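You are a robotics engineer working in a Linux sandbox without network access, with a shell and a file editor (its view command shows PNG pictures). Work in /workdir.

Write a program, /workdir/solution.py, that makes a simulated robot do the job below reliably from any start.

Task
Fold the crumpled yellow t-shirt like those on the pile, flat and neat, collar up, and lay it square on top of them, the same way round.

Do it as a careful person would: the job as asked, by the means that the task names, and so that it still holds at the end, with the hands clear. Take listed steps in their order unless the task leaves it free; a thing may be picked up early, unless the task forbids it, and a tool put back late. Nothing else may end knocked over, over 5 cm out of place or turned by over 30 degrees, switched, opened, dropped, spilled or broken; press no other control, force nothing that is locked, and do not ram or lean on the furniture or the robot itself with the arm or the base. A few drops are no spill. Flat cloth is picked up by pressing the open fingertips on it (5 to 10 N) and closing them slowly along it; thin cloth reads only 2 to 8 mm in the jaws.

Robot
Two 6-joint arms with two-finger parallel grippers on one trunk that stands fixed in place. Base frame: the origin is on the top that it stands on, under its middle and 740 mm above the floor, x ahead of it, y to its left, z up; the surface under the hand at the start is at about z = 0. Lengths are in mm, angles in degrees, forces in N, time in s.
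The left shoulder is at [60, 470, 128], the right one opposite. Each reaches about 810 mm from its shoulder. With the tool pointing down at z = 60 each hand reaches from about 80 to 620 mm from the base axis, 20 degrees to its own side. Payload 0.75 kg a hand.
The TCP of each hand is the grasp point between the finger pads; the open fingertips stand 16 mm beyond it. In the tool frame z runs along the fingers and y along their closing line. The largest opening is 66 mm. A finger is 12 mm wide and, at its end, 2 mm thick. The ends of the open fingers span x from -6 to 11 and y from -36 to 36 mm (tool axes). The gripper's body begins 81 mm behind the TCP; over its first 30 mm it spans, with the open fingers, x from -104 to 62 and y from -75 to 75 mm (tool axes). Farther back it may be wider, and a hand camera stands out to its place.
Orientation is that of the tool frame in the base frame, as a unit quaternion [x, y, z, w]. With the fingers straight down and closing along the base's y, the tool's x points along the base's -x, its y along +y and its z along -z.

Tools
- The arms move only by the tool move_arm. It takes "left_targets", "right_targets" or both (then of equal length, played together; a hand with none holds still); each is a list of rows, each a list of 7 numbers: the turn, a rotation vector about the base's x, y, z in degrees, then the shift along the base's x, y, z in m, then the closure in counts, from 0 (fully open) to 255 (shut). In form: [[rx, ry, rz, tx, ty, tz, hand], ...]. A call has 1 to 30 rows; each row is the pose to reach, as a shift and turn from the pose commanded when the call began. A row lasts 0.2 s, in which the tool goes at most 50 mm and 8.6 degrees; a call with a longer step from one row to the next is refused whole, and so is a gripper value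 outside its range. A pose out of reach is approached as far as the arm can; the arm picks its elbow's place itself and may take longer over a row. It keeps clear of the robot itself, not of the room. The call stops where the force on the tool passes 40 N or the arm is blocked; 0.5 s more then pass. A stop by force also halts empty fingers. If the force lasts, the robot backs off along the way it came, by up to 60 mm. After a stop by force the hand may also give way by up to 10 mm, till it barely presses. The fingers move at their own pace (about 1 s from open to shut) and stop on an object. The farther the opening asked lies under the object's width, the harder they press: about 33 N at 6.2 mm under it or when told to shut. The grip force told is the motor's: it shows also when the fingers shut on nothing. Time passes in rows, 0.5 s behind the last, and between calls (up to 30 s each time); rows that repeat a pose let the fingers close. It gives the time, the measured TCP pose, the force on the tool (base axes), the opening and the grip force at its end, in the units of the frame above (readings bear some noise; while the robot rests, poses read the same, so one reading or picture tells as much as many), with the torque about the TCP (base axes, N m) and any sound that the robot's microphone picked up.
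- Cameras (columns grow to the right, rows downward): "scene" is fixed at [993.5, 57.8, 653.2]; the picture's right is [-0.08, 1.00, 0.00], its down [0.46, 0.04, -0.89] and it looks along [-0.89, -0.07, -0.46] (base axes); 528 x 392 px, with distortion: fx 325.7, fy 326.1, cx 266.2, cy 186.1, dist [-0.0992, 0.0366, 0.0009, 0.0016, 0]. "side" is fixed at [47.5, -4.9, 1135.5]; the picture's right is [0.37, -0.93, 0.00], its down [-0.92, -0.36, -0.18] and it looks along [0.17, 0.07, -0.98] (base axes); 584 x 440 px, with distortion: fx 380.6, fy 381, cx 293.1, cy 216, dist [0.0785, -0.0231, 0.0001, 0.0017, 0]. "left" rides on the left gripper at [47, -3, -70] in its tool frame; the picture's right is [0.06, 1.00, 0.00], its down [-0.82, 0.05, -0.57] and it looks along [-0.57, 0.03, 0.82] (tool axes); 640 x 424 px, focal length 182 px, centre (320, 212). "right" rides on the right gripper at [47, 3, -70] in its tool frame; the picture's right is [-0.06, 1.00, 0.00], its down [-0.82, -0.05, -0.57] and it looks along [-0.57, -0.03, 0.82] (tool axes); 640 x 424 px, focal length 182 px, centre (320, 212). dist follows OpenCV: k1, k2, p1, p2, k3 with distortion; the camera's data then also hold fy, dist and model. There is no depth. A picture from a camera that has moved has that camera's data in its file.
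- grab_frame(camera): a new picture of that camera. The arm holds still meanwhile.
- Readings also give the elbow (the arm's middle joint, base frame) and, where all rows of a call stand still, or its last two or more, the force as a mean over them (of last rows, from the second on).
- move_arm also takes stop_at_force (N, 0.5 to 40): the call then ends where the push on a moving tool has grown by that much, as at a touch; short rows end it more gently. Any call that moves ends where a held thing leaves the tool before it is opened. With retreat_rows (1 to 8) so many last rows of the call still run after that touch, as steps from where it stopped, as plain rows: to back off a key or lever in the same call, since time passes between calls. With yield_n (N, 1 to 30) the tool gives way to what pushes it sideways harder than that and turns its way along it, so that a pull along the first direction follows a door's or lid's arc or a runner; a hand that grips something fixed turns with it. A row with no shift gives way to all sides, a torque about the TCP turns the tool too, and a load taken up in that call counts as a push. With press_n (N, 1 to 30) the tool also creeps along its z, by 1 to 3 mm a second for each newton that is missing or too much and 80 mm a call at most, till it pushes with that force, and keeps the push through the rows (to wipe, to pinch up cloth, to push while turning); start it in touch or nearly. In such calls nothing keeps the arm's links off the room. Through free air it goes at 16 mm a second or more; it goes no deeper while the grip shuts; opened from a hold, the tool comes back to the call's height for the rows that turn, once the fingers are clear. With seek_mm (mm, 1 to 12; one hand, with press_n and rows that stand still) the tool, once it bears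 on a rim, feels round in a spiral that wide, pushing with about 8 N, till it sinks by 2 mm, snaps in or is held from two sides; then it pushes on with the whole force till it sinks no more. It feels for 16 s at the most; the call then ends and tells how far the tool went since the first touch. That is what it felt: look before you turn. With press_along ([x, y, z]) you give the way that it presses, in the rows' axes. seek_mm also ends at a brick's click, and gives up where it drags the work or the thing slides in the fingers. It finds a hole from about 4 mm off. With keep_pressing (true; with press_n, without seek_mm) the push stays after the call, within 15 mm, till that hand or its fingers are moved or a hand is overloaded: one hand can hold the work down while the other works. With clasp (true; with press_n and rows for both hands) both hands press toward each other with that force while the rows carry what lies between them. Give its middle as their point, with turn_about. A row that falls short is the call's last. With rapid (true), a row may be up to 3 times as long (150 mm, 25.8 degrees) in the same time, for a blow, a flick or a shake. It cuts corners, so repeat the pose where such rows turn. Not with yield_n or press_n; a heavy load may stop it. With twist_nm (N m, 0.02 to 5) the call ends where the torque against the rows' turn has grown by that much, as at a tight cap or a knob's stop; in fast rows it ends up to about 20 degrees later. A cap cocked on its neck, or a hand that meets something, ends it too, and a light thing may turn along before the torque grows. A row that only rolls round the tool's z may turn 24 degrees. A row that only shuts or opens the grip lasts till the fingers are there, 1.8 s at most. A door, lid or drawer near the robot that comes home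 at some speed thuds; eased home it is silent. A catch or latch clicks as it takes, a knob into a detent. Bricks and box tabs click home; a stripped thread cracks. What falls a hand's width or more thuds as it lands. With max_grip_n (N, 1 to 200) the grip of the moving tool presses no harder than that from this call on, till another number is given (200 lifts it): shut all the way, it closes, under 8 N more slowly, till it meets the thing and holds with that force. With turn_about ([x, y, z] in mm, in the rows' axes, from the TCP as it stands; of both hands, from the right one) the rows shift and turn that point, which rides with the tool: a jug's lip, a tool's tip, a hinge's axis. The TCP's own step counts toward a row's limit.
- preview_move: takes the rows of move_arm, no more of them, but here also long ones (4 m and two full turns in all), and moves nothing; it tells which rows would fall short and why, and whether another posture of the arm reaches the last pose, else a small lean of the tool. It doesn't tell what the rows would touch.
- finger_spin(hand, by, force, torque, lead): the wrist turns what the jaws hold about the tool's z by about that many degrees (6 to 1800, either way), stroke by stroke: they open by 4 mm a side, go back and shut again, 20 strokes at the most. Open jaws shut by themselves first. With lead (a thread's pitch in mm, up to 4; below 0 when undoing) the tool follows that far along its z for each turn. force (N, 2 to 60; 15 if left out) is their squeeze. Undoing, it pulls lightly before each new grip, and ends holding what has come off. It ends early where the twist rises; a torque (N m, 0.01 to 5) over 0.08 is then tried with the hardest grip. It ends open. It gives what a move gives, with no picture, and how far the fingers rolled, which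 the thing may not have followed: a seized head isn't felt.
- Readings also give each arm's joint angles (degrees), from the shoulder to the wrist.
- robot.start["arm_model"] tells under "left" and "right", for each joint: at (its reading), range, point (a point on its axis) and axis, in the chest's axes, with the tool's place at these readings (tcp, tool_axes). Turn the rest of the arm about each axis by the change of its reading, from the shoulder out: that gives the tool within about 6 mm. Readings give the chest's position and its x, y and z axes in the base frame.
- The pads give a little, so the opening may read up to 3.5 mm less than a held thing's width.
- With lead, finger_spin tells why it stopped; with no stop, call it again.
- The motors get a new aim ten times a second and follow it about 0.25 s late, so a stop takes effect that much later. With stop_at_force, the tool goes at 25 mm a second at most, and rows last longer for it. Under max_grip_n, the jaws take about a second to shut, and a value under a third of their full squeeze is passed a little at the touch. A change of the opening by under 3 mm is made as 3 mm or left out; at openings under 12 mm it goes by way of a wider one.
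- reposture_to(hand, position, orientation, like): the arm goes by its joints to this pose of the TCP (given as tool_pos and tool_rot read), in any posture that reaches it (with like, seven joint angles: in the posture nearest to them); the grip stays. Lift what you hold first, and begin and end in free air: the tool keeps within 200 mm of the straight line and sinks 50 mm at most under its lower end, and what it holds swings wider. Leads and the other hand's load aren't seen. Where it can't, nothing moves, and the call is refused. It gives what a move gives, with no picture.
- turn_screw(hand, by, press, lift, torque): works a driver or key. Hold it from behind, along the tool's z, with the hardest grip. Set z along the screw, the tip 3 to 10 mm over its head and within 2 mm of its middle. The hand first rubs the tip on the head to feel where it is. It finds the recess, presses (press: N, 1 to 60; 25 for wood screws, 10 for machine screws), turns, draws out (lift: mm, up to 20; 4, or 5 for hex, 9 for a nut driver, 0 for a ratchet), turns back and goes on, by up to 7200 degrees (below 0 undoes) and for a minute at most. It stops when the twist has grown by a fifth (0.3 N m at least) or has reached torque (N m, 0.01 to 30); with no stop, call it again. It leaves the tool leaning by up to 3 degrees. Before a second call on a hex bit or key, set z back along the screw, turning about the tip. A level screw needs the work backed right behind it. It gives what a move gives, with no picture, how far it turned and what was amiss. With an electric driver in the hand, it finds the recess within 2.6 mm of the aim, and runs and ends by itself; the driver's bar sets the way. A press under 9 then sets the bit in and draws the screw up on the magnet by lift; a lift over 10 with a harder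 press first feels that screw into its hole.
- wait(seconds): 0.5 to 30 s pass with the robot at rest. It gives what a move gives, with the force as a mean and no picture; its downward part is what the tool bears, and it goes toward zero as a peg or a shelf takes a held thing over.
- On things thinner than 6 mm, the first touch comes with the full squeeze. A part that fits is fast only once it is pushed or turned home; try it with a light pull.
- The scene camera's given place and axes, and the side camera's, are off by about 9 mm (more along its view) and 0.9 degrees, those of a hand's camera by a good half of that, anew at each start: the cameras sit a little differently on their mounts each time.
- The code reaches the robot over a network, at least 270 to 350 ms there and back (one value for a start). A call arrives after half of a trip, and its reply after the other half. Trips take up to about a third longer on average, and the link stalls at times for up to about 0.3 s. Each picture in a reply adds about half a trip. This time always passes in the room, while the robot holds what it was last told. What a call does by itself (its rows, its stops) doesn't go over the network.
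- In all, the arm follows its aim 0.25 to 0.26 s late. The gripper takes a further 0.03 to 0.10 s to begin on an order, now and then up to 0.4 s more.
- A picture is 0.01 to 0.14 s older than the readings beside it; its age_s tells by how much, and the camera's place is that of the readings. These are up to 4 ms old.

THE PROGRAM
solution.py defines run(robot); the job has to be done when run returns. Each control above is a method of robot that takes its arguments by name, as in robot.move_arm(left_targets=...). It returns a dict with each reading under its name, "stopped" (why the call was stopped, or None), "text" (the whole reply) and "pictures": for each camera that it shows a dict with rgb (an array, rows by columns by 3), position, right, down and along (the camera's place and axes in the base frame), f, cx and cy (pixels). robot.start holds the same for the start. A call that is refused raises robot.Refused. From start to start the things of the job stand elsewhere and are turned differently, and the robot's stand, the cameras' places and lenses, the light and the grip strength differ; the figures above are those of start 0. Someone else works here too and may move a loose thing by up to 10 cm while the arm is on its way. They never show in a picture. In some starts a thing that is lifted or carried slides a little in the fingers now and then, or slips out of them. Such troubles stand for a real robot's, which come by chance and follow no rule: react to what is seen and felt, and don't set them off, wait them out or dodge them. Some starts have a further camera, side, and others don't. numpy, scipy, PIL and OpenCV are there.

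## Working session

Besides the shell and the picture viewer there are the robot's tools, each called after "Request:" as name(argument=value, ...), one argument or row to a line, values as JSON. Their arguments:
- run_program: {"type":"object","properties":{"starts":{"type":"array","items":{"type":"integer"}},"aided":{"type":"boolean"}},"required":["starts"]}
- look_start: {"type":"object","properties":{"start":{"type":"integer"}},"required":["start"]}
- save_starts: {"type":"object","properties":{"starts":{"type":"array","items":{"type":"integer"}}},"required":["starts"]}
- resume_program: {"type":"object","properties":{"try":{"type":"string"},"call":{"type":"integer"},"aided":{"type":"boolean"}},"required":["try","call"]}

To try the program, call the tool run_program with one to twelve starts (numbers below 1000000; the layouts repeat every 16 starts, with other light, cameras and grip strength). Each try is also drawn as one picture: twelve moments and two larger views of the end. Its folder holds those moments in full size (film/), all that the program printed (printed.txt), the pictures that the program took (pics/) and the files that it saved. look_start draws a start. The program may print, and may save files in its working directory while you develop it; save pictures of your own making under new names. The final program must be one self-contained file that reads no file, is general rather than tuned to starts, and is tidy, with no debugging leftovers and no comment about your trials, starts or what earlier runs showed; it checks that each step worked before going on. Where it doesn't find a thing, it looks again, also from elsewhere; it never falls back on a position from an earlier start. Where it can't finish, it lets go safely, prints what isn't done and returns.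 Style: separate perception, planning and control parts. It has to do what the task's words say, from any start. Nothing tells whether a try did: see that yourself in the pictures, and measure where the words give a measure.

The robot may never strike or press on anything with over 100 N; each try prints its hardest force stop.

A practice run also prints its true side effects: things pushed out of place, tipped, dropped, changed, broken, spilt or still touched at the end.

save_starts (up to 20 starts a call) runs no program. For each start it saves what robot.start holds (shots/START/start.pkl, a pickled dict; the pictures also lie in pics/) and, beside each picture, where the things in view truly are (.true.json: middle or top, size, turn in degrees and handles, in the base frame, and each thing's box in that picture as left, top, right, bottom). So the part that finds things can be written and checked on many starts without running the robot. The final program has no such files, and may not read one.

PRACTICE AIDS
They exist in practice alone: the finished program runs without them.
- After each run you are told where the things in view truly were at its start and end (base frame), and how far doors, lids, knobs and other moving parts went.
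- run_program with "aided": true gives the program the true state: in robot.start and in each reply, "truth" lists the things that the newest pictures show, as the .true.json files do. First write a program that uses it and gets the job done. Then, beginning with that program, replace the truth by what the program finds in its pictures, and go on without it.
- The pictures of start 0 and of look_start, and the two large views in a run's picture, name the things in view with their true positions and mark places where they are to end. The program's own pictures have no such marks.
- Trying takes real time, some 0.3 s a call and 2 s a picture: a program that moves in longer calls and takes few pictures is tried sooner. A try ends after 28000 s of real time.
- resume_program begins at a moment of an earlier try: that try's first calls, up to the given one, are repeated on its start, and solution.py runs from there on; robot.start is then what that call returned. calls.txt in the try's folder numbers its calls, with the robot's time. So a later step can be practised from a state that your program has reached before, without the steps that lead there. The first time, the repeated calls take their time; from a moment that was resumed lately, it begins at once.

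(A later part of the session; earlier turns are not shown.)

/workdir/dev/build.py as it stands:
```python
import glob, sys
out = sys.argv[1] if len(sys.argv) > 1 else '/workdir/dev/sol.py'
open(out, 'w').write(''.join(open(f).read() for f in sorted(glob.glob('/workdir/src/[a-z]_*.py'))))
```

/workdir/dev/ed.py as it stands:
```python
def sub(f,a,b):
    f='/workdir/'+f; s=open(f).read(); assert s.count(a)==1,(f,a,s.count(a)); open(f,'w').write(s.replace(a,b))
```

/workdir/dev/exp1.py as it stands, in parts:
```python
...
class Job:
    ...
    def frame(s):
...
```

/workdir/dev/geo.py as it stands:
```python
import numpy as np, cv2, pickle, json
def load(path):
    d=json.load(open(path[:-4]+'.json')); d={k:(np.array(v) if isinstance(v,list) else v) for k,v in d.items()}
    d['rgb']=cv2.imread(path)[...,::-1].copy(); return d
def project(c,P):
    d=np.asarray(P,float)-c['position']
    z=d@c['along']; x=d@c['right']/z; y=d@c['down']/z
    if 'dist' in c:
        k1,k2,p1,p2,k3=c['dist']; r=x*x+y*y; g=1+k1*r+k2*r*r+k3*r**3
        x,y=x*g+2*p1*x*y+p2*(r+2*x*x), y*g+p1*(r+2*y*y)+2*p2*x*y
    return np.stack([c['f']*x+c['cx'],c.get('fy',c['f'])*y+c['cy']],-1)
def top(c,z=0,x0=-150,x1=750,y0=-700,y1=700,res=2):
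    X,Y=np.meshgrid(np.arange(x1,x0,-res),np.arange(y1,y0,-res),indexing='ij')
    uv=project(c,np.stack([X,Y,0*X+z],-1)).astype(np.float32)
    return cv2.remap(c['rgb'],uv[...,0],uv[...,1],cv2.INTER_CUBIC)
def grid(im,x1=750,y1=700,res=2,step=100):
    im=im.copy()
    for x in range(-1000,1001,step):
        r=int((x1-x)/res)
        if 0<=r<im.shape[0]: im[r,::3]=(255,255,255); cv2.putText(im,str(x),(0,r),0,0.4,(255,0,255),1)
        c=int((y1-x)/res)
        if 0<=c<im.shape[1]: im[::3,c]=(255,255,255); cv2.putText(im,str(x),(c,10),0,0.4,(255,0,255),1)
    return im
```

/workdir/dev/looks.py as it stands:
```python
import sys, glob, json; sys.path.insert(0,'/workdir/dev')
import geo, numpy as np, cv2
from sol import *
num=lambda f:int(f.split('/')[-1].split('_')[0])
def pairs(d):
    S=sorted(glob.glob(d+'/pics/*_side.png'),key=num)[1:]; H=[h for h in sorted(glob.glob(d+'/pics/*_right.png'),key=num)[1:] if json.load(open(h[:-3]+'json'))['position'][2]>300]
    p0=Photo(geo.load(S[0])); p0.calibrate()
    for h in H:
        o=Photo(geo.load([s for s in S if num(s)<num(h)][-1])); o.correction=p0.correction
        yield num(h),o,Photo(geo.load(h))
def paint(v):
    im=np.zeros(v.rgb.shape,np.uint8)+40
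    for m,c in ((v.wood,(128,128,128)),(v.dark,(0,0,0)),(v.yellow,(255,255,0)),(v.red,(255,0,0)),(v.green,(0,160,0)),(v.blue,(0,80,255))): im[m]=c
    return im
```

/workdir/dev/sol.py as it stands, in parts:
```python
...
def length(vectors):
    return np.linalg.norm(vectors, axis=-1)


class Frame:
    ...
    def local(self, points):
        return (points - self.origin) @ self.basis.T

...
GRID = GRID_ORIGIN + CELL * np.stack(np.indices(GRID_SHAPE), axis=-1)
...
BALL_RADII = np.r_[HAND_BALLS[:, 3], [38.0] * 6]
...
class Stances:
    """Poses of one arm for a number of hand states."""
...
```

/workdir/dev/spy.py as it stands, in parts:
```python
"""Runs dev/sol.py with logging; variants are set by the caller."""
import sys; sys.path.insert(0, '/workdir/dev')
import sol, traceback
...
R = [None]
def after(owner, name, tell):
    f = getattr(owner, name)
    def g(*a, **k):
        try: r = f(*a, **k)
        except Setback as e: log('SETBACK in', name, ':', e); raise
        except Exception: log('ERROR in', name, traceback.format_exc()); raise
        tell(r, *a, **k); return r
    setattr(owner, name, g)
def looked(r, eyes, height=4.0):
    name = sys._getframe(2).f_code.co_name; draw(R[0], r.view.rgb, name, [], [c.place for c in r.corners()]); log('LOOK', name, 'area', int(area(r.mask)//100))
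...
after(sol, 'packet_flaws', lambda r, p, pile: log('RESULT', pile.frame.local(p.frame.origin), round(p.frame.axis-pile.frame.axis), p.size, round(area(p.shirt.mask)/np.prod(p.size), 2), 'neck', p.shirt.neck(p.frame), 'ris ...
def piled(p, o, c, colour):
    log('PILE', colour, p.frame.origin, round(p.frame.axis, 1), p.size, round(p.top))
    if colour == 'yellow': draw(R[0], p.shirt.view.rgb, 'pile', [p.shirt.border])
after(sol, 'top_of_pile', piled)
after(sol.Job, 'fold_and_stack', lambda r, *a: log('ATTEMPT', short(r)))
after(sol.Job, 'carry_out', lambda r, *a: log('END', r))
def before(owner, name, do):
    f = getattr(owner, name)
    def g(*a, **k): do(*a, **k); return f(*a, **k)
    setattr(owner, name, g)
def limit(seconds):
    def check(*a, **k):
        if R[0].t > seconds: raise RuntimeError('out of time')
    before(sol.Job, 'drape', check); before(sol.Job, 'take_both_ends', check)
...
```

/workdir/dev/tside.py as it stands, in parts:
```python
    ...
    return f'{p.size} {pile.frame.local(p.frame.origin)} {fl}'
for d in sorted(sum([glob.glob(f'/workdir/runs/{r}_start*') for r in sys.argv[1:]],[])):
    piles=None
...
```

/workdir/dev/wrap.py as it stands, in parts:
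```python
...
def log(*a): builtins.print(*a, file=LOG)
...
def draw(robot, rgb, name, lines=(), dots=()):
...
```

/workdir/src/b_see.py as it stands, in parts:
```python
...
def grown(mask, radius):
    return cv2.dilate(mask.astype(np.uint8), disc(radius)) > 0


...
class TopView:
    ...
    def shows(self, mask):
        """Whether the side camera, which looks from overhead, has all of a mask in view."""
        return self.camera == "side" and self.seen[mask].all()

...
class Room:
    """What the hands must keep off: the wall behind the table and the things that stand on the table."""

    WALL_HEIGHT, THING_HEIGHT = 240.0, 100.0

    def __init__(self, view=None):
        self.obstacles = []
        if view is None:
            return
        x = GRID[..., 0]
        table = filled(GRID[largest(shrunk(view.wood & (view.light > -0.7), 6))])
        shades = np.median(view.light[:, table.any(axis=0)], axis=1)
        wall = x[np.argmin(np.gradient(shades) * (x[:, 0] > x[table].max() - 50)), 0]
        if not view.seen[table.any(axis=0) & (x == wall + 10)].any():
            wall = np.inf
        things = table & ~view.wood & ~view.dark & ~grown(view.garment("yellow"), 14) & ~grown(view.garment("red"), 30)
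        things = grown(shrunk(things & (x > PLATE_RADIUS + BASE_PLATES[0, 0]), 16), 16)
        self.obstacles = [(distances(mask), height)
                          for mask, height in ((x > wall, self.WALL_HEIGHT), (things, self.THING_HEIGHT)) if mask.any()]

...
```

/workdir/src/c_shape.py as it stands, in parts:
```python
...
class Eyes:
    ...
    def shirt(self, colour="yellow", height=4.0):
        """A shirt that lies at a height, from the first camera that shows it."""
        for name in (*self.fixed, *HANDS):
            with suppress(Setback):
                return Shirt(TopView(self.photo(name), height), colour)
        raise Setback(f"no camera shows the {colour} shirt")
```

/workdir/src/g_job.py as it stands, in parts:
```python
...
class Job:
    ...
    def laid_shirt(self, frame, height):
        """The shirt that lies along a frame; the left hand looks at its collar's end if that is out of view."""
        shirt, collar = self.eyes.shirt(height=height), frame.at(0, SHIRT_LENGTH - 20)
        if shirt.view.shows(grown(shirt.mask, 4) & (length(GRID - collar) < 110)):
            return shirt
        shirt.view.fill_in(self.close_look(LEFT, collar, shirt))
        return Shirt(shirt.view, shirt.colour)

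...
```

```bash
cd /workdir; cat > /tmp/e2.py <<'E'
import sys; sys.path.insert(0,'/workdir/dev')
from ed import sub
B,C,E,F,G=['src/'+n+'.py' for n in ('b_see','c_shape','e_plan','f_ctl','g_job')]
sub(B,'''        if not view.seen[table.any(axis=0) & (x == wall + 10)].any():
            wall = np.inf
''','''        if view.seen[table.any(axis=0) & (x == wall + 6)].mean() < 0.55:
            wall += self.BEYOND_VIEW
''')
sub(B,'''    WALL_HEIGHT, THING_HEIGHT = 240.0, 100.0
''','''    WALL_HEIGHT, THING_HEIGHT = 240.0, 100.0
    BEYOND_VIEW = 140.0     # how far the hands may go past the picture's edge if the table does not end before it
''')
sub(G,'if shirt.view.shows(grown(shirt.mask, 4) & (length(GRID - collar) < 110)):','if shirt.view.seen[grown(shirt.mask, 4) & (length(GRID - collar) < 110)].all():')
sub('dev/spy.py','def looked(r, eyes, height=4.0):','def looked(r, eyes, colour="yellow", height=4.0):')
s=open('/workdir/dev/spy.py').read()
a=s.index('def piled'); b=s.index("after(sol.Job, 'fold_and_stack'")
s=s[:a]+'''def piled(p, job, colour, top):
    log('PILE', colour, p.frame.origin, round(p.frame.axis, 1), p.size, round(p.top), p.shirt.view.camera)
    if colour == 'yellow': draw(R[0], p.shirt.view.rgb, 'pile', [p.shirt.border])
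after(sol.Job, 'packet', piled)
after(sol, 'fitted_view', lambda v, c, s: (log('FITTED', c.camera, c.correction), draw(R[0], v.rgb, 'fitted', [s.border])))
after(sol.Hands, 'feel_height', lambda r, *a: log('FELT %.1f' % r))
after(sol, 'band_edge', lambda r, rgb, side: log('BAND', side, r))
after(sol, 'better_bed', lambda r, bed, s, pile: log('BED', r and (pile.frame.local(r.origin), round(r.axis-pile.frame.axis, 1))))
'''+s[b:]
open('/workdir/dev/spy.py','w').write(s)
E
python3 /tmp/e2.py; python3 dev/build.py
cat > dev/v24.py <<'E'
import sys; sys.path.insert(0, '/workdir/dev')
from spy import *
sol.SLACKS = (1e9,)*3; sol.TIME_LIMIT = 130
limit(270)
after(sol.Job, 'stack', lambda *a: log('STACKED'))
E
cat > dev/vm.py <<'E'
import sys; sys.path.insert(0, '/workdir/dev')
from spy import *
sol.SLACKS = (1e9,)*3; sol.TIME_LIMIT = 10
def reach(H, rows, rapid):
    for h in rows[0]:
        b = Stances(h, [r[h] for r in rows]).balls; x = (b[..., 0]+BALL_RADII)[b[..., 2]-BALL_RADII < 240]
        if len(x) and x.max() > 600: log('REACH', h, round(x.max()))
before(sol.Hands, 'play', reach)
sol.Room.BEYOND_VIEW = 400
E
(python3 dev/mock.py 102 dev/vm.py "flat=(280,100,10,True)" | grep -v MOCK; grep -v '  #' mock/m_start102/log.txt | cut -c1-200) > /tmp/m1.txt 2>&1 &
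(python3 dev/mock.py 20 dev/vm.py | grep -v MOCK; grep -v '  #' mock/m_start20/log.txt | cut -c1-200) > /tmp/m2.txt 2>&1; wait; cat /tmp/m1.txt; echo; cat /tmp/m2.txt
```

```text
Setback: the two pictures of the yellow shirt do not agree
Not done: the shirt is not folded and stacked; the two pictures of the yellow shirt do not agree
mock 102 sim 160 real 81
LOOK carry_out area 1394
LOOK fold_and_stack area 302
FELT 70.0
LOOK packet area 295
FITTED right [1. 1. 0. 0. 0. 4.]
PILE red [ 134. -236.] 3.2 [159. 215.] 70 right
LOOK shirt_off_pile area 1394
PINCH left [ 59. 217.] (8, 30, 3, 1.3, 1.0, 10, {'left': 0, 'right': 0}) dev -5 lean [0. 0.] held 3.0 at [ 59. 217.  15.]
LOOK shirt_in_hand area 670
PINCH right [473.  83.] (12, 34, 3, 1.3, 0.6, 10, {'left': 0, 'right': 0}) dev -40 lean [ 3. 36.] held 4.0 at [473.  83.  15.]
LOOK shirt_in_hand area 785
PINCH left [252. 229.] (12, 34, 3, 1.3, 0.6, 10, {'left': 0, 'right': 0}) dev 0 lean [0. 0.] held 3.5 at [252. 229.  15.]
LOOK shirt_in_hand area 983
PINCH left [219. 274.] (0, 34, 5, 1.3, 0.2, 6, {'left': 0, 'right': 0}) dev -20 lean [0. 0.] held 4.0 at [219. 274.  15.]
PINCH right [200. -10.] (0, 34, 5, 1.3, 0.2, 6, {'left': 0, 'right': 0}) dev 30 lean [0. 0.] held 3.5 at [200. -10.  15.]
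LOOK laid_shirt area 1385
FITTED left [1. 1. 0. 0. 0. 4.]
FLAT [79. 52.] 9 W [-155.  155.] [-155.  155.] neck [  2. 424.] u [-240.   -1.] [238. 423.]
FOLD -1 72 spots [-75.   1.] [-80. 403.] ends [-76.  20.] [-79. 406.]
PINCH right [110. -20.] (20, 44, 5, 2.6, 2.0, 0, {'left': 0, 'right': 0}) dev 5 lean [0. 0.] held 3.5 at [110. -20.  15.]
PINCH left [470.  30.] (20, 44, 5, 2.6, 2.0, 0, {'left': 0, 'right': 0}) dev -5 lean [8. 0.] held 4.0 at [470.  30.  15.]
LOOK laid_shirt area 962
FITTED left [1. 1. 0. 0. 0. 3.]
FOLD 1 72 spots [45.  9.] [ 54. 413.] ends [45. 31.] [ 58. 421.]
PINCH right [100. 101.] (20, 44, 5, 2.6, 2.0, 0, {'left': 0, 'right': 0}) dev 5 lean [0. 0.] held 3.5 at [100. 101.  15.]
PINCH left [459. 163.] (20, 44, 5, 2.6, 2.0, 0, {'left': 0, 'right': 0}) dev -5 lean [0. 0.] held 4.0 at [460. 163.  15.]
REACH left 604
LOOK laid_shirt area 714
FITTED left [1. 1. 0. 0. 0. 3.]
STRIP [102.  45.] 12 [-92.  95.] [-92.  92.] [-90.  89.] [-87.  87.] [-87.  86.] neck [  0. 421.] 2.84 0.37 0.07
LOOK packet area 296
FITTED right [1. 1. 0. 0. 0. 3.]
PILE red [ 135. -236.] 3.0 [159. 215.] 70 right
BAND 1 None
BAND -1 None
BAND 1 None
BAND -1 None
LOOK stack area 237
BED None
LOOK packet area 362
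SETBACK in fitted_view : the two pictures of the yellow shirt do not agree
SETBACK in packet : the two pictures of the yellow shirt do not agree
SETBACK in fold_and_stack : the two pictures of the yellow shirt do not agree
END ['the shirt is not folded and stacked', 'the two pictures of the yellow shirt do not agree']

Setback: the print does not show on top of the pile
Not done: the shirt is not folded and stacked; the print does not show on top of the pile
mock 20 sim 135 real 77
LOOK carry_out area 283
LOOK fold_and_stack area 367
FELT 70.0
LOOK packet area 359
PILE red [ 131. -252.] 1.4 [178. 215.] 70 side
LOOK shirt_off_pile area 283
PINCH left [158.  96.] (8, 30, 3, 1.3, 1.0, 10, {'left': 0, 'right': 0}) dev 10 lean [0. 0.] held 4.0 at [158.  96.  15.]
LOOK shirt_in_hand area 639
PINCH right [239.  88.] (12, 34, 3, 1.3, 0.6, 10, {'left': 0, 'right': 0}) dev -5 lean [-1.  4.] held 3.5 at [239.  88.  15.]
LOOK shirt_in_hand area 915
PINCH left [243. 223.] (12, 34, 3, 1.3, 0.6, 10, {'left': 0, 'right': 0}) dev -5 lean [0. 0.] held 3.0 at [242. 223.  15.]
LOOK shirt_in_hand area 1031
PINCH left [197. 251.] (0, 34, 5, 1.3, 0.2, 6, {'left': 0, 'right': 0}) dev -20 lean [0. 0.] held 3.5 at [197. 251.  15.]
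PINCH right [207. -34.] (0, 34, 5, 1.3, 0.2, 6, {'left': 0, 'right': 0}) dev 25 lean [0. 0.] held 3.5 at [207. -34.  15.]
LOOK laid_shirt area 1374
FLAT [94. 38.] 12 W [-155.  155.] [-155.  156.] neck [  0. 425.] u [-220.   -2.] [219. 421.]
FOLD -1 81 spots [-85.  -1.] [-83. 403.] ends [-85.  20.] [-83. 401.]
PINCH right [130. -41.] (20, 44, 5, 2.6, 2.0, 0, {'left': 0, 'right': 0}) dev 5 lean [0. 0.] held 4.0 at [130. -41.  15.]
PINCH left [486.  37.] (20, 44, 5, 2.6, 2.0, 0, {'left': 0, 'right': 0}) dev -5 lean [12.  2.] held 4.5 at [486.  37.  15.]
LOOK laid_shirt area 1050
FOLD 1 81 spots [54.  5.] [ 59. 409.] ends [54. 28.] [ 64. 413.]
PINCH right [107.  96.] (20, 44, 5, 2.6, 2.0, 0, {'left': 0, 'right': 0}) dev 5 lean [0. 0.] held 4.0 at [107.  96.  15.]
PINCH left [462. 177.] (20, 44, 5, 2.6, 2.0, 0, {'left': 0, 'right': 0}) dev -5 lean [0. 0.] held 4.0 at [462. 177.  15.]
REACH left 601
REACH left 610
LOOK laid_shirt area 719
STRIP [114.  35.] 11 [-81.  85.] [-87.  85.] [-88.  85.] [-88.  87.] [-86.  92.] neck [ 20. 423.] 0.90 0.44 1.36
LOOK packet area 359
PILE red [ 131. -252.] 1.3 [178. 215.] 70 side
BAND 1 None
BAND -1 None
BAND 1 None
BAND -1 None
LOOK stack area 165
BED None
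LOOK packet area 419
SETBACK in packet : the print does not show on top of the pile
SETBACK in fold_and_stack : the print does not show on top of the pile
END ['the shirt is not folded and stacked', 'the print does not show on top of the pile']
```

```bash
cd /workdir; cat > /tmp/e3.py <<'E'
import sys; sys.path.insert(0,'/workdir/dev')
from ed import sub
B,C,E,F,G=['src/'+n+'.py' for n in ('b_see','c_shape','e_plan','f_ctl','g_job')]
sub(B,'''            wall += self.BEYOND_VIEW
''','''            wall = np.inf  # that is the picture's edge
''')
sub(B,'''    BEYOND_VIEW = 140.0     # how far the hands may go past the picture's edge if the table does not end before it
''','')
E
python3 /tmp/e3.py; python3 dev/build.py; cp dev/v24.py solution.py
```

```text
(no output)
```

Request:
run_program(
  starts=[102,262,110,236,17,103,105,108,111,106,101,243],
  aided=true,
)

```text
start 102: the program ran to its end; ended at 198 s after 96 calls; force stops 0; side effects: none; picture: runs/028_start102/film.png
truly, at the start (base frame, mm): yellow t-shirt middle [166.0, 82.0, 22.0], its own corners (two of the hem, then the upper outer ends) [[111.0, 82.0, 3.0], [173.0, 86.0, 2.0], [171.0, 12.0, 1.0], [174.0, 205.0, 2.0]], the middle of its top edge [223.0, 95.0, 2.0], 22% lying open; folded red t-shirt middle [135.0, -251.0, 52.0], turned -90.0 degrees; folded white t-shirt middle [143.0, -245.0, 31.0], turned -89.0 degrees; folded teal t-shirt middle [135.0, -253.0, 10.0], turned -91.0 degrees; orange middle [575.0, -170.0, 35.0], turned -90.0 degrees
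truly, at the end (base frame, mm): yellow t-shirt middle [133.0, -241.0, 77.0], its own corners (two of the hem, then the upper outer ends) [[227.0, -206.0, 68.0], [232.0, -245.0, 69.0], [170.0, -198.0, 73.0], [188.0, -288.0, 82.0]], the middle of its top edge [243.0, -262.0, 67.0], 25% lying open; flat washing basket middle [485.0, -390.0, 38.0], turned 0.0 degrees; folded red t-shirt middle [135.0, -251.0, 52.0], turned -90.0 degrees; folded white t-shirt middle [143.0, -245.0, 31.0], turned -89.0 degrees; folded teal t-shirt middle [135.0, -253.0, 10.0], turned -91.0 degrees
The shirt lies folded on the pile.

start 262: the program ran to its end; ended at 173 s after 93 calls; force stops 0; side effects: none; picture: runs/028_start262/film.png
truly, at the start (base frame, mm): yellow t-shirt middle [166.0, 82.0, 22.0], its own corners (two of the hem, then the upper outer ends) [[111.0, 82.0, 3.0], [172.0, 86.0, 2.0], [171.0, 12.0, 1.0], [174.0, 205.0, 2.0]], the middle of its top edge [223.0, 95.0, 2.0], 22% lying open; folded red t-shirt middle [135.0, -251.0, 52.0], turned -90.0 degrees; folded white t-shirt middle [143.0, -245.0, 31.0], turned -89.0 degrees; folded teal t-shirt middle [135.0, -253.0, 10.0], turned -91.0 degrees; orange middle [575.0, -170.0, 35.0], turned -90.0 degrees
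truly, at the end (base frame, mm): yellow t-shirt middle [118.0, -254.0, 76.0], its own corners (two of the hem, then the upper outer ends) [[215.0, -239.0, 75.0], [221.0, -307.0, 67.0], [162.0, -221.0, 71.0], [158.0, -299.0, 80.0]], the middle of its top edge [225.0, -268.0, 65.0], 25% lying open; flat washing basket middle [485.0, -390.0, 38.0], turned 0.0 degrees; mug middle [565.0, 590.0, 48.0], turned 110.0 degrees; folded red t-shirt middle [135.0, -251.0, 52.0], turned -90.0 degrees; folded white t-shirt middle [143.0, -245.0, 31.0], turned -89.0 degrees; folded teal t-shirt middle [135.0, -253.0, 10.0], turned -91.0 degrees
The shirt lies folded on the pile.

start 110: the program ran to its end; ended at 172 s after 80 calls; force stops 0; side effects: none; picture: runs/028_start110/film.png
truly, at the start (base frame, mm): yellow t-shirt middle [118.0, 154.0, 22.0], its own corners (two of the hem, then the upper outer ends) [[67.0, 133.0, 3.0], [123.0, 159.0, 2.0], [148.0, 90.0, 1.0], [79.0, 270.0, 2.0]], the middle of its top edge [166.0, 187.0, 2.0], 22% lying open; flat washing basket middle [485.0, -390.0, 38.0], turned 0.0 degrees; mug middle [565.0, 590.0, 48.0], turned 110.0 degrees; folded red t-shirt middle [135.0, -251.0, 52.0], turned -90.0 degrees; folded white t-shirt middle [143.0, -245.0, 31.0], turned -89.0 degrees; orange middle [575.0, -170.0, 35.0], turned -90.0 degrees; folded teal t-shirt middle [135.0, -253.0, 10.0], turned -91.0 degrees
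truly, at the end (base frame, mm): yellow t-shirt middle [121.0, -247.0, 74.0], its own corners (two of the hem, then the upper outer ends) [[217.0, -177.0, 66.0], [216.0, -265.0, 70.0], [177.0, -219.0, 71.0], [176.0, -291.0, 79.0]], the middle of its top edge [236.0, -229.0, 64.0], 29% lying open; flat washing basket middle [485.0, -390.0, 38.0], turned 0.0 degrees; mug middle [565.0, 590.0, 48.0], turned 110.0 degrees; folded red t-shirt middle [135.0, -251.0, 52.0], turned -90.0 degrees; folded white t-shirt middle [143.0, -245.0, 31.0], turned -89.0 degrees; folded teal t-shirt middle [135.0, -254.0, 10.0], turned -91.0 degrees
The shirt lies folded on the pile.

start 236: the program ran to its end; ended at 169 s after 87 calls; force stops 0; side effects: none; picture: runs/028_start236/film.png
truly, at the start (base frame, mm): yellow t-shirt middle [122.0, 145.0, 22.0], its own corners (two of the hem, then the upper outer ends) [[72.0, 121.0, 3.0], [126.0, 151.0, 2.0], [156.0, 83.0, 1.0], [76.0, 259.0, 2.0]], the middle of its top edge [167.0, 181.0, 2.0], 22% lying open; folded red t-shirt middle [135.0, -251.0, 52.0], turned -90.0 degrees; folded white t-shirt middle [143.0, -245.0, 31.0], turned -89.0 degrees; folded teal t-shirt middle [135.0, -253.0, 10.0], turned -91.0 degrees; orange middle [575.0, -170.0, 35.0], turned -90.0 degrees; mug middle [565.0, 590.0, 48.0], turned 110.0 degrees
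truly, at the end (base frame, mm): yellow t-shirt middle [423.0, 88.0, 20.0], its own corners (two of the hem, then the upper outer ends) [[336.0, 165.0, 5.0], [339.0, 33.0, 1.0], [369.0, 124.0, 2.0], [390.0, 80.0, 3.0]], the middle of its top edge [369.0, 89.0, 2.0], 22% lying open; flat washing basket middle [485.0, -390.0, 38.0], turned 0.0 degrees; mug middle [565.0, 590.0, 48.0], turned 110.0 degrees; folded red t-shirt middle [135.0, -251.0, 52.0], turned -90.0 degrees; folded white t-shirt middle [143.0, -245.0, 31.0], turned -89.0 degrees; folded teal t-shirt middle [135.0, -253.0, 10.0], turned -91.0 degrees
Setback: no camera shows the yellow shirt
Not done: the shirt is not folded and stacked; no camera shows the yellow shirt

start 17: the program ran to its end; ended at 251 s after 113 calls; force stops 1, the hardest at 47 N; side effects: none; picture: runs/028_start17/film.png
truly, at the start (base frame, mm): yellow t-shirt middle [198.0, 61.0, 22.0], its own corners (two of the hem, then the upper outer ends) [[147.0, 39.0, 3.0], [203.0, 66.0, 2.0], [229.0, -2.0, 1.0], [158.0, 177.0, 2.0]], the middle of its top edge [245.0, 94.0, 2.0], 22% lying open; folded red t-shirt middle [135.0, -251.0, 52.0], turned -90.0 degrees; folded white t-shirt middle [143.0, -245.0, 31.0], turned -89.0 degrees; folded teal t-shirt middle [135.0, -253.0, 10.0], turned -91.0 degrees; orange middle [575.0, -170.0, 35.0], turned -90.0 degrees
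truly, at the end (base frame, mm): yellow t-shirt middle [115.0, -255.0, 78.0], its own corners (two of the hem, then the upper outer ends) [[186.0, -234.0, 79.0], [210.0, -372.0, 68.0], [170.0, -245.0, 70.0], [170.0, -283.0, 89.0]], the middle of its top edge [229.0, -221.0, 64.0], 30% lying open; flat washing basket middle [485.0, -390.0, 38.0], turned 0.0 degrees; mug middle [565.0, 590.0, 48.0], turned 110.0 degrees; folded red t-shirt middle [135.0, -251.0, 52.0], turned -90.0 degrees; folded white t-shirt middle [143.0, -245.0, 31.0], turned -89.0 degrees; folded teal t-shirt middle [135.0, -254.0, 10.0], turned -91.0 degrees
Setback: stopped in row 4 (left hand): the force on the tool passed its limit at 47 N (the readings are from after the stop); the commanded pose is now the measured one
Not done: the shirt is not the pile's size; the shirt's edges are off the pile's; the collar is not in the middle

start 103: the program ran to its end; ended at 164 s after 82 calls; force stops 0; side effects: none; picture: runs/028_start103/film.png
truly, at the start (base frame, mm): yellow t-shirt middle [106.0, 149.0, 22.0], its own corners (two of the hem, then the upper outer ends) [[52.0, 139.0, 3.0], [112.0, 153.0, 2.0], [123.0, 81.0, 1.0], [92.0, 271.0, 2.0]], the middle of its top edge [159.0, 171.0, 2.0], 22% lying open; flat washing basket middle [485.0, -390.0, 38.0], turned 0.0 degrees; mug middle [565.0, 590.0, 48.0], turned 110.0 degrees; folded red t-shirt middle [135.0, -251.0, 52.0], turned -90.0 degrees; folded white t-shirt middle [143.0, -245.0, 31.0], turned -89.0 degrees; orange middle [575.0, -170.0, 35.0], turned -90.0 degrees; folded teal t-shirt middle [135.0, -253.0, 10.0], turned -91.0 degrees
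truly, at the end (base frame, mm): yellow t-shirt middle [123.0, -247.0, 76.0], its own corners (two of the hem, then the upper outer ends) [[220.0, -222.0, 69.0], [225.0, -281.0, 69.0], [154.0, -199.0, 78.0], [187.0, -281.0, 81.0]], the middle of its top edge [235.0, -249.0, 65.0], 27% lying open; flat washing basket middle [485.0, -390.0, 38.0], turned 0.0 degrees; mug middle [565.0, 590.0, 48.0], turned 110.0 degrees; folded red t-shirt middle [135.0, -251.0, 52.0], turned -90.0 degrees; folded white t-shirt middle [143.0, -245.0, 31.0], turned -89.0 degrees; folded teal t-shirt middle [135.0, -253.0, 10.0], turned -91.0 degrees
The shirt lies folded on the pile.

start 105: the program ran to its end; ended at 164 s after 81 calls; force stops 0; side effects: none; picture: runs/028_start105/film.png
truly, at the start (base frame, mm): yellow t-shirt middle [158.0, 151.0, 22.0], its own corners (two of the hem, then the upper outer ends) [[105.0, 134.0, 3.0], [163.0, 156.0, 2.0], [182.0, 85.0, 1.0], [130.0, 270.0, 2.0]], the middle of its top edge [208.0, 179.0, 2.0], 22% lying open; flat washing basket middle [485.0, -390.0, 38.0], turned 0.0 degrees; folded red t-shirt middle [135.0, -251.0, 52.0], turned -90.0 degrees; folded white t-shirt middle [143.0, -245.0, 31.0], turned -89.0 degrees; orange middle [575.0, -170.0, 35.0], turned -90.0 degrees; folded teal t-shirt middle [135.0, -253.0, 10.0], turned -91.0 degrees
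truly, at the end (base frame, mm): yellow t-shirt middle [117.0, -250.0, 80.0], its own corners (two of the hem, then the upper outer ends) [[192.0, -227.0, 67.0], [224.0, -278.0, 70.0], [151.0, -185.0, 68.0], [170.0, -262.0, 82.0]], the middle of its top edge [239.0, -277.0, 64.0], 25% lying open; flat washing basket middle [485.0, -390.0, 38.0], turned 0.0 degrees; mug middle [565.0, 590.0, 48.0], turned 110.0 degrees; folded red t-shirt middle [135.0, -251.0, 52.0], turned -90.0 degrees; folded white t-shirt middle [143.0, -245.0, 31.0], turned -89.0 degrees; folded teal t-shirt middle [135.0, -254.0, 10.0], turned -91.0 degrees
Setback: the collar does not show at the shirt's far end
Not done: the shirt is not folded and stacked; the collar does not show at the shirt's far end

start 108: the program ran to its end; ended at 168 s after 76 calls; force stops 0; side effects: none; picture: runs/028_start108/film.png
truly, at the start (base frame, mm): yellow t-shirt middle [122.0, 145.0, 22.0], its own corners (two of the hem, then the upper outer ends) [[72.0, 121.0, 3.0], [126.0, 151.0, 2.0], [156.0, 83.0, 1.0], [76.0, 259.0, 2.0]], the middle of its top edge [167.0, 181.0, 2.0], 22% lying open; flat washing basket middle [485.0, -390.0, 38.0], turned 0.0 degrees; folded red t-shirt middle [135.0, -251.0, 52.0], turned -90.0 degrees; folded white t-shirt middle [143.0, -245.0, 31.0], turned -89.0 degrees; orange middle [575.0, -170.0, 35.0], turned -90.0 degrees; folded teal t-shirt middle [135.0, -253.0, 10.0], turned -91.0 degrees; mug middle [565.0, 590.0, 48.0], turned 110.0 degrees
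truly, at the end (base frame, mm): yellow t-shirt middle [126.0, -249.0, 77.0], its own corners (two of the hem, then the upper outer ends) [[221.0, -201.0, 77.0], [214.0, -278.0, 69.0], [159.0, -242.0, 83.0], [170.0, -277.0, 81.0]], the middle of its top edge [246.0, -232.0, 64.0], 28% lying open; flat washing basket middle [485.0, -390.0, 38.0], turned 0.0 degrees; mug middle [565.0, 590.0, 48.0], turned 110.0 degrees; folded red t-shirt middle [135.0, -251.0, 52.0], turned -90.0 degrees; folded white t-shirt middle [143.0, -245.0, 31.0], turned -89.0 degrees; folded teal t-shirt middle [135.0, -253.0, 10.0], turned -91.0 degrees
The shirt lies folded on the pile.

start 111: the program ran to its end; ended at 157 s after 74 calls; force stops 0; side effects: none; picture: runs/028_start111/film.png
truly, at the start (base frame, mm): yellow t-shirt middle [150.0, 142.0, 22.0], its own corners (two of the hem, then the upper outer ends) [[95.0, 130.0, 3.0], [155.0, 146.0, 2.0], [168.0, 74.0, 1.0], [131.0, 263.0, 2.0]], the middle of its top edge [202.0, 166.0, 2.0], 22% lying open; flat washing basket middle [485.0, -390.0, 38.0], turned 0.0 degrees; folded red t-shirt middle [135.0, -251.0, 52.0], turned -90.0 degrees; folded white t-shirt middle [143.0, -245.0, 31.0], turned -89.0 degrees; orange middle [575.0, -170.0, 35.0], turned -90.0 degrees; folded teal t-shirt middle [135.0, -253.0, 10.0], turned -91.0 degrees; mug middle [565.0, 590.0, 48.0], turned 110.0 degrees
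truly, at the end (base frame, mm): yellow t-shirt middle [123.0, -256.0, 74.0], its own corners (two of the hem, then the upper outer ends) [[207.0, -239.0, 74.0], [225.0, -280.0, 67.0], [190.0, -217.0, 74.0], [187.0, -303.0, 80.0]], the middle of its top edge [236.0, -256.0, 64.0], 27% lying open; flat washing basket middle [485.0, -390.0, 38.0], turned 0.0 degrees; mug middle [565.0, 590.0, 48.0], turned 110.0 degrees; folded red t-shirt middle [135.0, -251.0, 52.0], turned -90.0 degrees; folded white t-shirt middle [143.0, -245.0, 31.0], turned -89.0 degrees; folded teal t-shirt middle [135.0, -253.0, 10.0], turned -91.0 degrees
The shirt lies folded on the pile.

start 106: the program ran to its end; ended at 146 s after 74 calls; force stops 0; side effects: none; picture: runs/028_start106/film.png
truly, at the start (base frame, mm): yellow t-shirt middle [180.0, 98.0, 22.0], its own corners (two of the hem, then the upper outer ends) [[125.0, 89.0, 3.0], [185.0, 102.0, 2.0], [195.0, 29.0, 1.0], [169.0, 220.0, 2.0]], the middle of its top edge [234.0, 119.0, 2.0], 22% lying open; flat washing basket middle [485.0, -390.0, 38.0], turned 0.0 degrees; folded red t-shirt middle [135.0, -251.0, 52.0], turned -90.0 degrees; folded white t-shirt middle [143.0, -245.0, 31.0], turned -89.0 degrees; orange middle [575.0, -170.0, 35.0], turned -90.0 degrees; folded teal t-shirt middle [135.0, -253.0, 10.0], turned -91.0 degrees
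truly, at the end (base frame, mm): yellow t-shirt middle [124.0, -249.0, 76.0], its own corners (two of the hem, then the upper outer ends) [[225.0, -221.0, 69.0], [228.0, -267.0, 67.0], [169.0, -189.0, 75.0], [157.0, -283.0, 75.0]], the middle of its top edge [231.0, -274.0, 71.0], 25% lying open; flat washing basket middle [485.0, -390.0, 38.0], turned 0.0 degrees; mug middle [565.0, 590.0, 48.0], turned 110.0 degrees; folded red t-shirt middle [135.0, -251.0, 52.0], turned -90.0 degrees; folded white t-shirt middle [143.0, -245.0, 31.0], turned -89.0 degrees; folded teal t-shirt middle [135.0, -254.0, 10.0], turned -91.0 degrees
The shirt lies folded on the pile.

start 101: the program ran to its end; ended at 165 s after 76 calls; force stops 0; side effects: none; picture: runs/028_start101/film.png
truly, at the start (base frame, mm): yellow t-shirt middle [184.0, 84.0, 22.0], its own corners (two of the hem, then the upper outer ends) [[137.0, 54.0, 3.0], [187.0, 90.0, 2.0], [225.0, 27.0, 1.0], [125.0, 192.0, 2.0]], the middle of its top edge [225.0, 125.0, 2.0], 22% lying open; flat washing basket middle [485.0, -390.0, 38.0], turned 0.0 degrees; folded red t-shirt middle [135.0, -251.0, 52.0], turned -90.0 degrees; folded white t-shirt middle [143.0, -245.0, 31.0], turned -89.0 degrees; orange middle [575.0, -170.0, 35.0], turned -90.0 degrees; folded teal t-shirt middle [135.0, -253.0, 10.0], turned -91.0 degrees; mug middle [565.0, 590.0, 48.0], turned 110.0 degrees
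truly, at the end (base frame, mm): yellow t-shirt middle [122.0, -262.0, 80.0], its own corners (two of the hem, then the upper outer ends) [[189.0, -228.0, 64.0], [206.0, -253.0, 68.0], [206.0, -232.0, 70.0], [173.0, -293.0, 91.0]], the middle of its top edge [244.0, -253.0, 64.0], 27% lying open; flat washing basket middle [485.0, -390.0, 38.0], turned 0.0 degrees; folded red t-shirt middle [135.0, -252.0, 52.0], turned -90.0 degrees; folded white t-shirt middle [143.0, -245.0, 31.0], turned -89.0 degrees; folded teal t-shirt middle [135.0, -253.0, 10.0], turned -91.0 degrees
The shirt lies folded on the pile.

start 243: the program ran to its end; ended at 180 s after 86 calls; force stops 0; side effects: none; picture: runs/028_start243/film.png
truly, at the start (base frame, mm): yellow t-shirt middle [145.0, 144.0, 22.0], its own corners (two of the hem, then the upper outer ends) [[89.0, 142.0, 3.0], [151.0, 148.0, 2.0], [150.0, 74.0, 1.0], [150.0, 267.0, 2.0]], the middle of its top edge [201.0, 158.0, 2.0], 22% lying open; folded red t-shirt middle [135.0, -251.0, 52.0], turned -90.0 degrees; folded white t-shirt middle [143.0, -245.0, 31.0], turned -89.0 degrees; folded teal t-shirt middle [135.0, -253.0, 10.0], turned -91.0 degrees; mug middle [565.0, 590.0, 48.0], turned 110.0 degrees; orange middle [575.0, -170.0, 35.0], turned -90.0 degrees
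truly, at the end (base frame, mm): yellow t-shirt middle [121.0, -247.0, 77.0], its own corners (two of the hem, then the upper outer ends) [[221.0, -197.0, 77.0], [220.0, -336.0, 77.0], [131.0, -175.0, 74.0], [163.0, -291.0, 75.0]], the middle of its top edge [239.0, -255.0, 64.0], 28% lying open; flat washing basket middle [485.0, -390.0, 38.0], turned 0.0 degrees; mug middle [565.0, 590.0, 48.0], turned 110.0 degrees; folded red t-shirt middle [135.0, -251.0, 52.0], turned -90.0 degrees; folded white t-shirt middle [143.0, -245.0, 31.0], turned -89.0 degrees; folded teal t-shirt middle [135.0, -253.0, 10.0], turned -91.0 degrees
The shirt lies folded on the pile.
```

```bash
cd /workdir; ls runs | tail -3
```

```text
028_start236
028_start243
028_start262
```

```bash
cd /workdir; rm -f view/*.png; for d in runs/028_*; do echo "== $d"; grep -E "FELT|PILE|RESULT|STRIP|BAND|BED|SETBACK|FITTED|ERROR" $d/log.txt | cut -c1-190 | awk '/^BAND/{printf "%s ", ($3=="None"?"None":sprintf("%.0f",$3)); next} {print}'; done
cat > dev/tpack4.py <<'E'
import sys; sys.path.insert(0,'/workdir/dev')
from looks import *
ims=[]
for d in sorted(sum([glob.glob(f'/workdir/runs/{r}_start*') for r in sys.argv[2:]],[])):
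    for f in sorted(glob.glob(d+'/v*_pile.png')) or sorted(glob.glob(d+'/v*_packet.png'))[-1:]:
        im=cv2.imread(f); px=lambda q: np.round((np.array((380, 650))-1-(np.asarray(q,float)-(-100.,-620.))/2)[...,::-1]).astype(int)
        a,b=px((275,-120)),px((-5,-380)); im=cv2.resize(im[a[1]:b[1],a[0]:b[0]],None,fx=2,fy=2,interpolation=cv2.INTER_CUBIC)
        cv2.rectangle(im,(130-94+2,140-114+2),(130+94+2,140+114+2),(255,255,255)); cv2.putText(im,d.split('start')[1]+f.split('/')[-1][:4],(3,14),0,.5,(255,255,255)); ims.append(im)
cols=6; ims+=[0*ims[0]]*(-len(ims)%cols)
cv2.imwrite(sys.argv[1],np.vstack([np.hstack(ims[i:i+cols]) for i in range(0,len(ims),cols)]))
E
python3 dev/tpack4.py view/a.png 028
```

```text
== runs/028_start101
FELT 65.3
PILE red [ 132. -253.] 1.6 [180. 217.] 65 side
STRIP [97. 65.] 10 [-78.  73.] [-73.  74.] [-75.  76.] [-77.  74.] [-76.  78.] neck [  8. 436.] 0.86 0.44 0.50
PILE red [ 132. -253.] 1.5 [180. 217.] 65 side
22 15 29 26 BED None
PILE yellow [ 130. -256.] 0.9 [188. 237.] 85 side
RESULT [-3. -2.] -1 [188. 237.] 0.85 neck [  0. 121.] rise 20 0.60 0.70 0.25 0.08 1.17 0.67 0.56 0.00
== runs/028_start102
FELT 61.4
FITTED right [1. 1. 2. 0. 0. 5.]
PILE red [ 136. -248.] 1.1 [179. 215.] 61 right
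FITTED left [-1.  3.  1.  0.  0. 16.]
FITTED left [-1.  3.  1.  0.  0. 12.]
FITTED left [-1.  3.  1.  0.  0. 16.]
STRIP [112.  29.] 18 [-79.  82.] [-79.  79.] [-80.  77.] [-72.  75.] [-75.  76.] neck [-14. 438.] 0.89 0.35 1.07
FITTED right [1. 1. 1. 0. 0. 5.]
PILE red [ 136. -249.] 0.6 [180. 215.] 61 right
-0 11 26 26 BED None
FITTED right [1. 1. 1. 0. 0. 6.]
PILE yellow [ 140. -243.] 3.1 [176. 226.] 81 right
RESULT [6. 4.] 2 [176. 226.] 0.91 neck [-12. 115.] rise 20 0.74 0.96 0.33 0.32 0.26 0.41 0.38 0.71
== runs/028_start103
FELT 62.0
PILE red [ 134. -253.] 1.8 [179. 217.] 62 side
STRIP [100.  30.] 13 [-82.  81.] [-80.  81.] [-78.  79.] [-80.  78.] [-80.  82.] neck [  0. 430.] 0.21 0.44 0.07
PILE red [ 133. -253.] 1.7 [179. 217.] 62 side
28 19 29 27 BED (array([  3., -98.]), np.float64(3.6))
BED None
PILE yellow [ 131. -250.] 3.5 [195. 226.] 82 side
RESULT [ 3. -2.] 2 [195. 226.] 0.88 neck [ -6. 115.] rise 20 0.40 0.82 0.30 0.24 0.78 0.43 0.40 0.35
== runs/028_start105
FELT 64.8
PILE red [ 133. -253.] 1.2 [179. 217.] 65 side
STRIP [115.  21.] 20 [-81.  79.] [-75.  77.] [-78.  76.] [-76.  76.] [-77.  76.] neck [-10. 436.] 0.58 0.33 0.79
PILE red [ 133. -253.] 1.1 [179. 217.] 65 side
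16 8 28 26 BED (array([   3., -105.]), np.float64(4.6))
BED None
PILE yellow [ 127. -243.] -2.0 [178. 232.] 85 side
SETBACK in packet_flaws : the collar does not show at the shirt's far end
SETBACK in fold_and_stack : the collar does not show at the shirt's far end
== runs/028_start106
FELT 65.5
PILE red [ 133. -251.] 1.3 [180. 217.] 66 side
STRIP [99. 51.] 10 [-76.  77.] [-77.  76.] [-72.  74.] [-76.  78.] [-78.  78.] neck [-10. 431.] 0.56 0.50 0.79
PILE red [ 133. -251.] 1.4 [180. 217.] 66 side
20 21 None 17 BED None
PILE yellow [ 130. -250.] -4.1 [174. 227.] 86 side
RESULT [ 2. -3.] -5 [174. 227.] 0.91 neck [-12. 113.] rise 20 0.81 0.90 0.33 0.73 0.28 -0.04 0.23 0.71
== runs/028_start108
FELT 64.8
PILE red [ 132. -252.] 2.1 [179. 217.] 65 side
STRIP [125.  37.] 17 [-90.  89.] [-88.  90.] [-88.  86.] [-83.  84.] [-81.  81.] neck [ -2. 431.] 1.01 0.28 0.21
PILE red [ 132. -252.] 2.1 [179. 217.] 65 side
12 9 27 23 BED None
PILE yellow [ 135. -247.] 6.9 [198. 229.] 85 side
RESULT [5. 3.] 5 [198. 229.] 0.93 neck [ 10. 120.] rise 20 0.54 1.05 0.00 0.65 0.14 -0.14 0.25 0.59
== runs/028_start110
FELT 64.4
PILE red [ 133. -252.] 1.2 [179. 217.] 64 side
STRIP [103.  30.] 12 [-84.  85.] [-84.  86.] [-88.  85.] [-86.  87.] [-84.  88.] neck [ 12. 433.] 0.57 0.35 0.79
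PILE red [ 133. -252.] 1.3 [179. 217.] 64 side
18 None 29 None BED None
PILE yellow [ 130. -247.] 4.4 [203. 227.] 84 side
RESULT [ 5. -3.] 3 [203. 227.] 0.9 neck [ 14. 116.] rise 20 0.88 1.21 0.00 0.41 0.49 0.59 0.23 0.82
== runs/028_start111
FELT 64.1
PILE red [ 132. -253.] 1.7 [178. 217.] 64 side
STRIP [108.  10.] 18 [-75.  75.] [-75.  75.] [-76.  75.] [-78.  77.] [-81.  85.] neck [  0. 432.] 0.65 0.62 0.07
PILE red [ 132. -253.] 1.7 [178. 217.] 64 side
18 27 28 29 BED None
PILE yellow [ 128. -259.] 0.7 [194. 228.] 84 side
RESULT [-6. -5.] -1 [194. 228.] 0.87 neck [  2. 116.] rise 20 0.37 0.85 0.50 0.14 0.93 0.02 0.22 0.12
== runs/028_start17
FELT 60.6
FITTED right [-0. -1.  3.  0.  0.  8.]
PILE red [ 132. -258.] 1.0 [182. 218.] 61 right
SETBACK in pinch : stopped in row 4 (left hand): the force on the tool passed its limit at 47 N (the readings are from after the stop); the commanded pose is now the measured one
SETBACK in fold_and_stack : stopped in row 4 (left hand): the force on the tool passed its limit at 47 N (the readings are from after the stop); the commanded pose is now the measured one
STRIP [88. 23.] 15 [-88.  92.] [-91.  89.] [-88.  88.] [-85.  87.] [-90.  89.] neck [ 14. 437.] 0.98 0.49 0.93
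FITTED right [-0. -1.  4.  0.  0. 11.]
PILE red [ 131. -259.] 0.8 [182. 220.] 61 right
27 21 29 29 BED None
FITTED right [-1. -1.  5.  0.  0.  5.]
PILE yellow [ 121. -265.] 0.6 [218. 236.] 81 right
RESULT [ -6. -11.] 0 [218. 236.] 0.85 neck [ 38. 117.] rise 20 1.51 1.34 0.33 0.02 0.99 0.44 0.35 2.24
== runs/028_start236
FELT 64.0
FITTED right [-2. -2. -0.  0.  0. -0.]
PILE red [ 129. -253.] 1.9 [181. 218.] 64 right
STRIP [93. 37.] 12 [-83.  84.] [-79.  81.] [-78.  76.] [-77.  74.] [-75.  81.] neck [  2. 436.] 0.53 0.56 0.07
FITTED right [-2. -2. -0.  0.  0. -0.]
PILE red [ 129. -253.] 1.9 [181. 218.] 64 right
21 25 27 28 SETBACK in shirt : no camera shows the yellow shirt
SETBACK in stack : no camera shows the yellow shirt
SETBACK in fold_and_stack : no camera shows the yellow shirt
== runs/028_start243
FELT 64.3
FITTED right [-1. -1. -1.  0.  0. -4.]
PILE red [ 131. -247.] 1.3 [177. 214.] 64 right
STRIP [102.  54.] 13 [-92.  86.] [-85.  87.] [-79.  81.] [-76.  75.] [-74.  72.] neck [-16. 435.] 1.20 0.38 1.21
FITTED right [-1. -1. -1.  0.  0. -4.]
PILE red [ 131. -246.] 1.6 [178. 214.] 64 right
6 14 26 29 BED None
FITTED right [-1. -1. -2.  0.  0. -6.]
PILE yellow [ 133. -246.] -2.5 [188. 225.] 84 right
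RESULT [1. 2.] -4 [188. 225.] 0.91 neck [  4. 113.] rise 20 0.11 0.49 0.30 0.55 0.35 -0.01 0.40 0.24
== runs/028_start262
FELT 64.1
FITTED right [0. 3. 1. 0. 0. 5.]
PILE red [ 124. -255.] 1.3 [180. 217.] 64 right
FITTED left [-2.  3. -1.  0.  0. -8.]
FITTED left [ -2.   4.  -1.   0.   0. -10.]
FITTED left [-2.  4. -1.  0.  0. -5.]
STRIP [107.  28.] 18 [-85.  82.] [-83.  82.] [-77.  80.] [-76.  76.] [-79.  78.] neck [ -8. 436.] 0.49 0.37 0.64
FITTED right [0. 3. 1. 0. 0. 4.]
PILE red [ 123. -255.] 1.2 [180. 217.] 64 right
12 22 28 27 BED None
FITTED right [-0.  3.  2.  0.  0.  5.]
PILE yellow [ 114. -260.] -1.5 [181. 224.] 84 right
RESULT [ -5. -10.] -3 [181. 224.] 0.9 neck [ -6. 112.] rise 20 0.42 0.69 0.50 0.37 0.47 0.19 0.31 0.35
```

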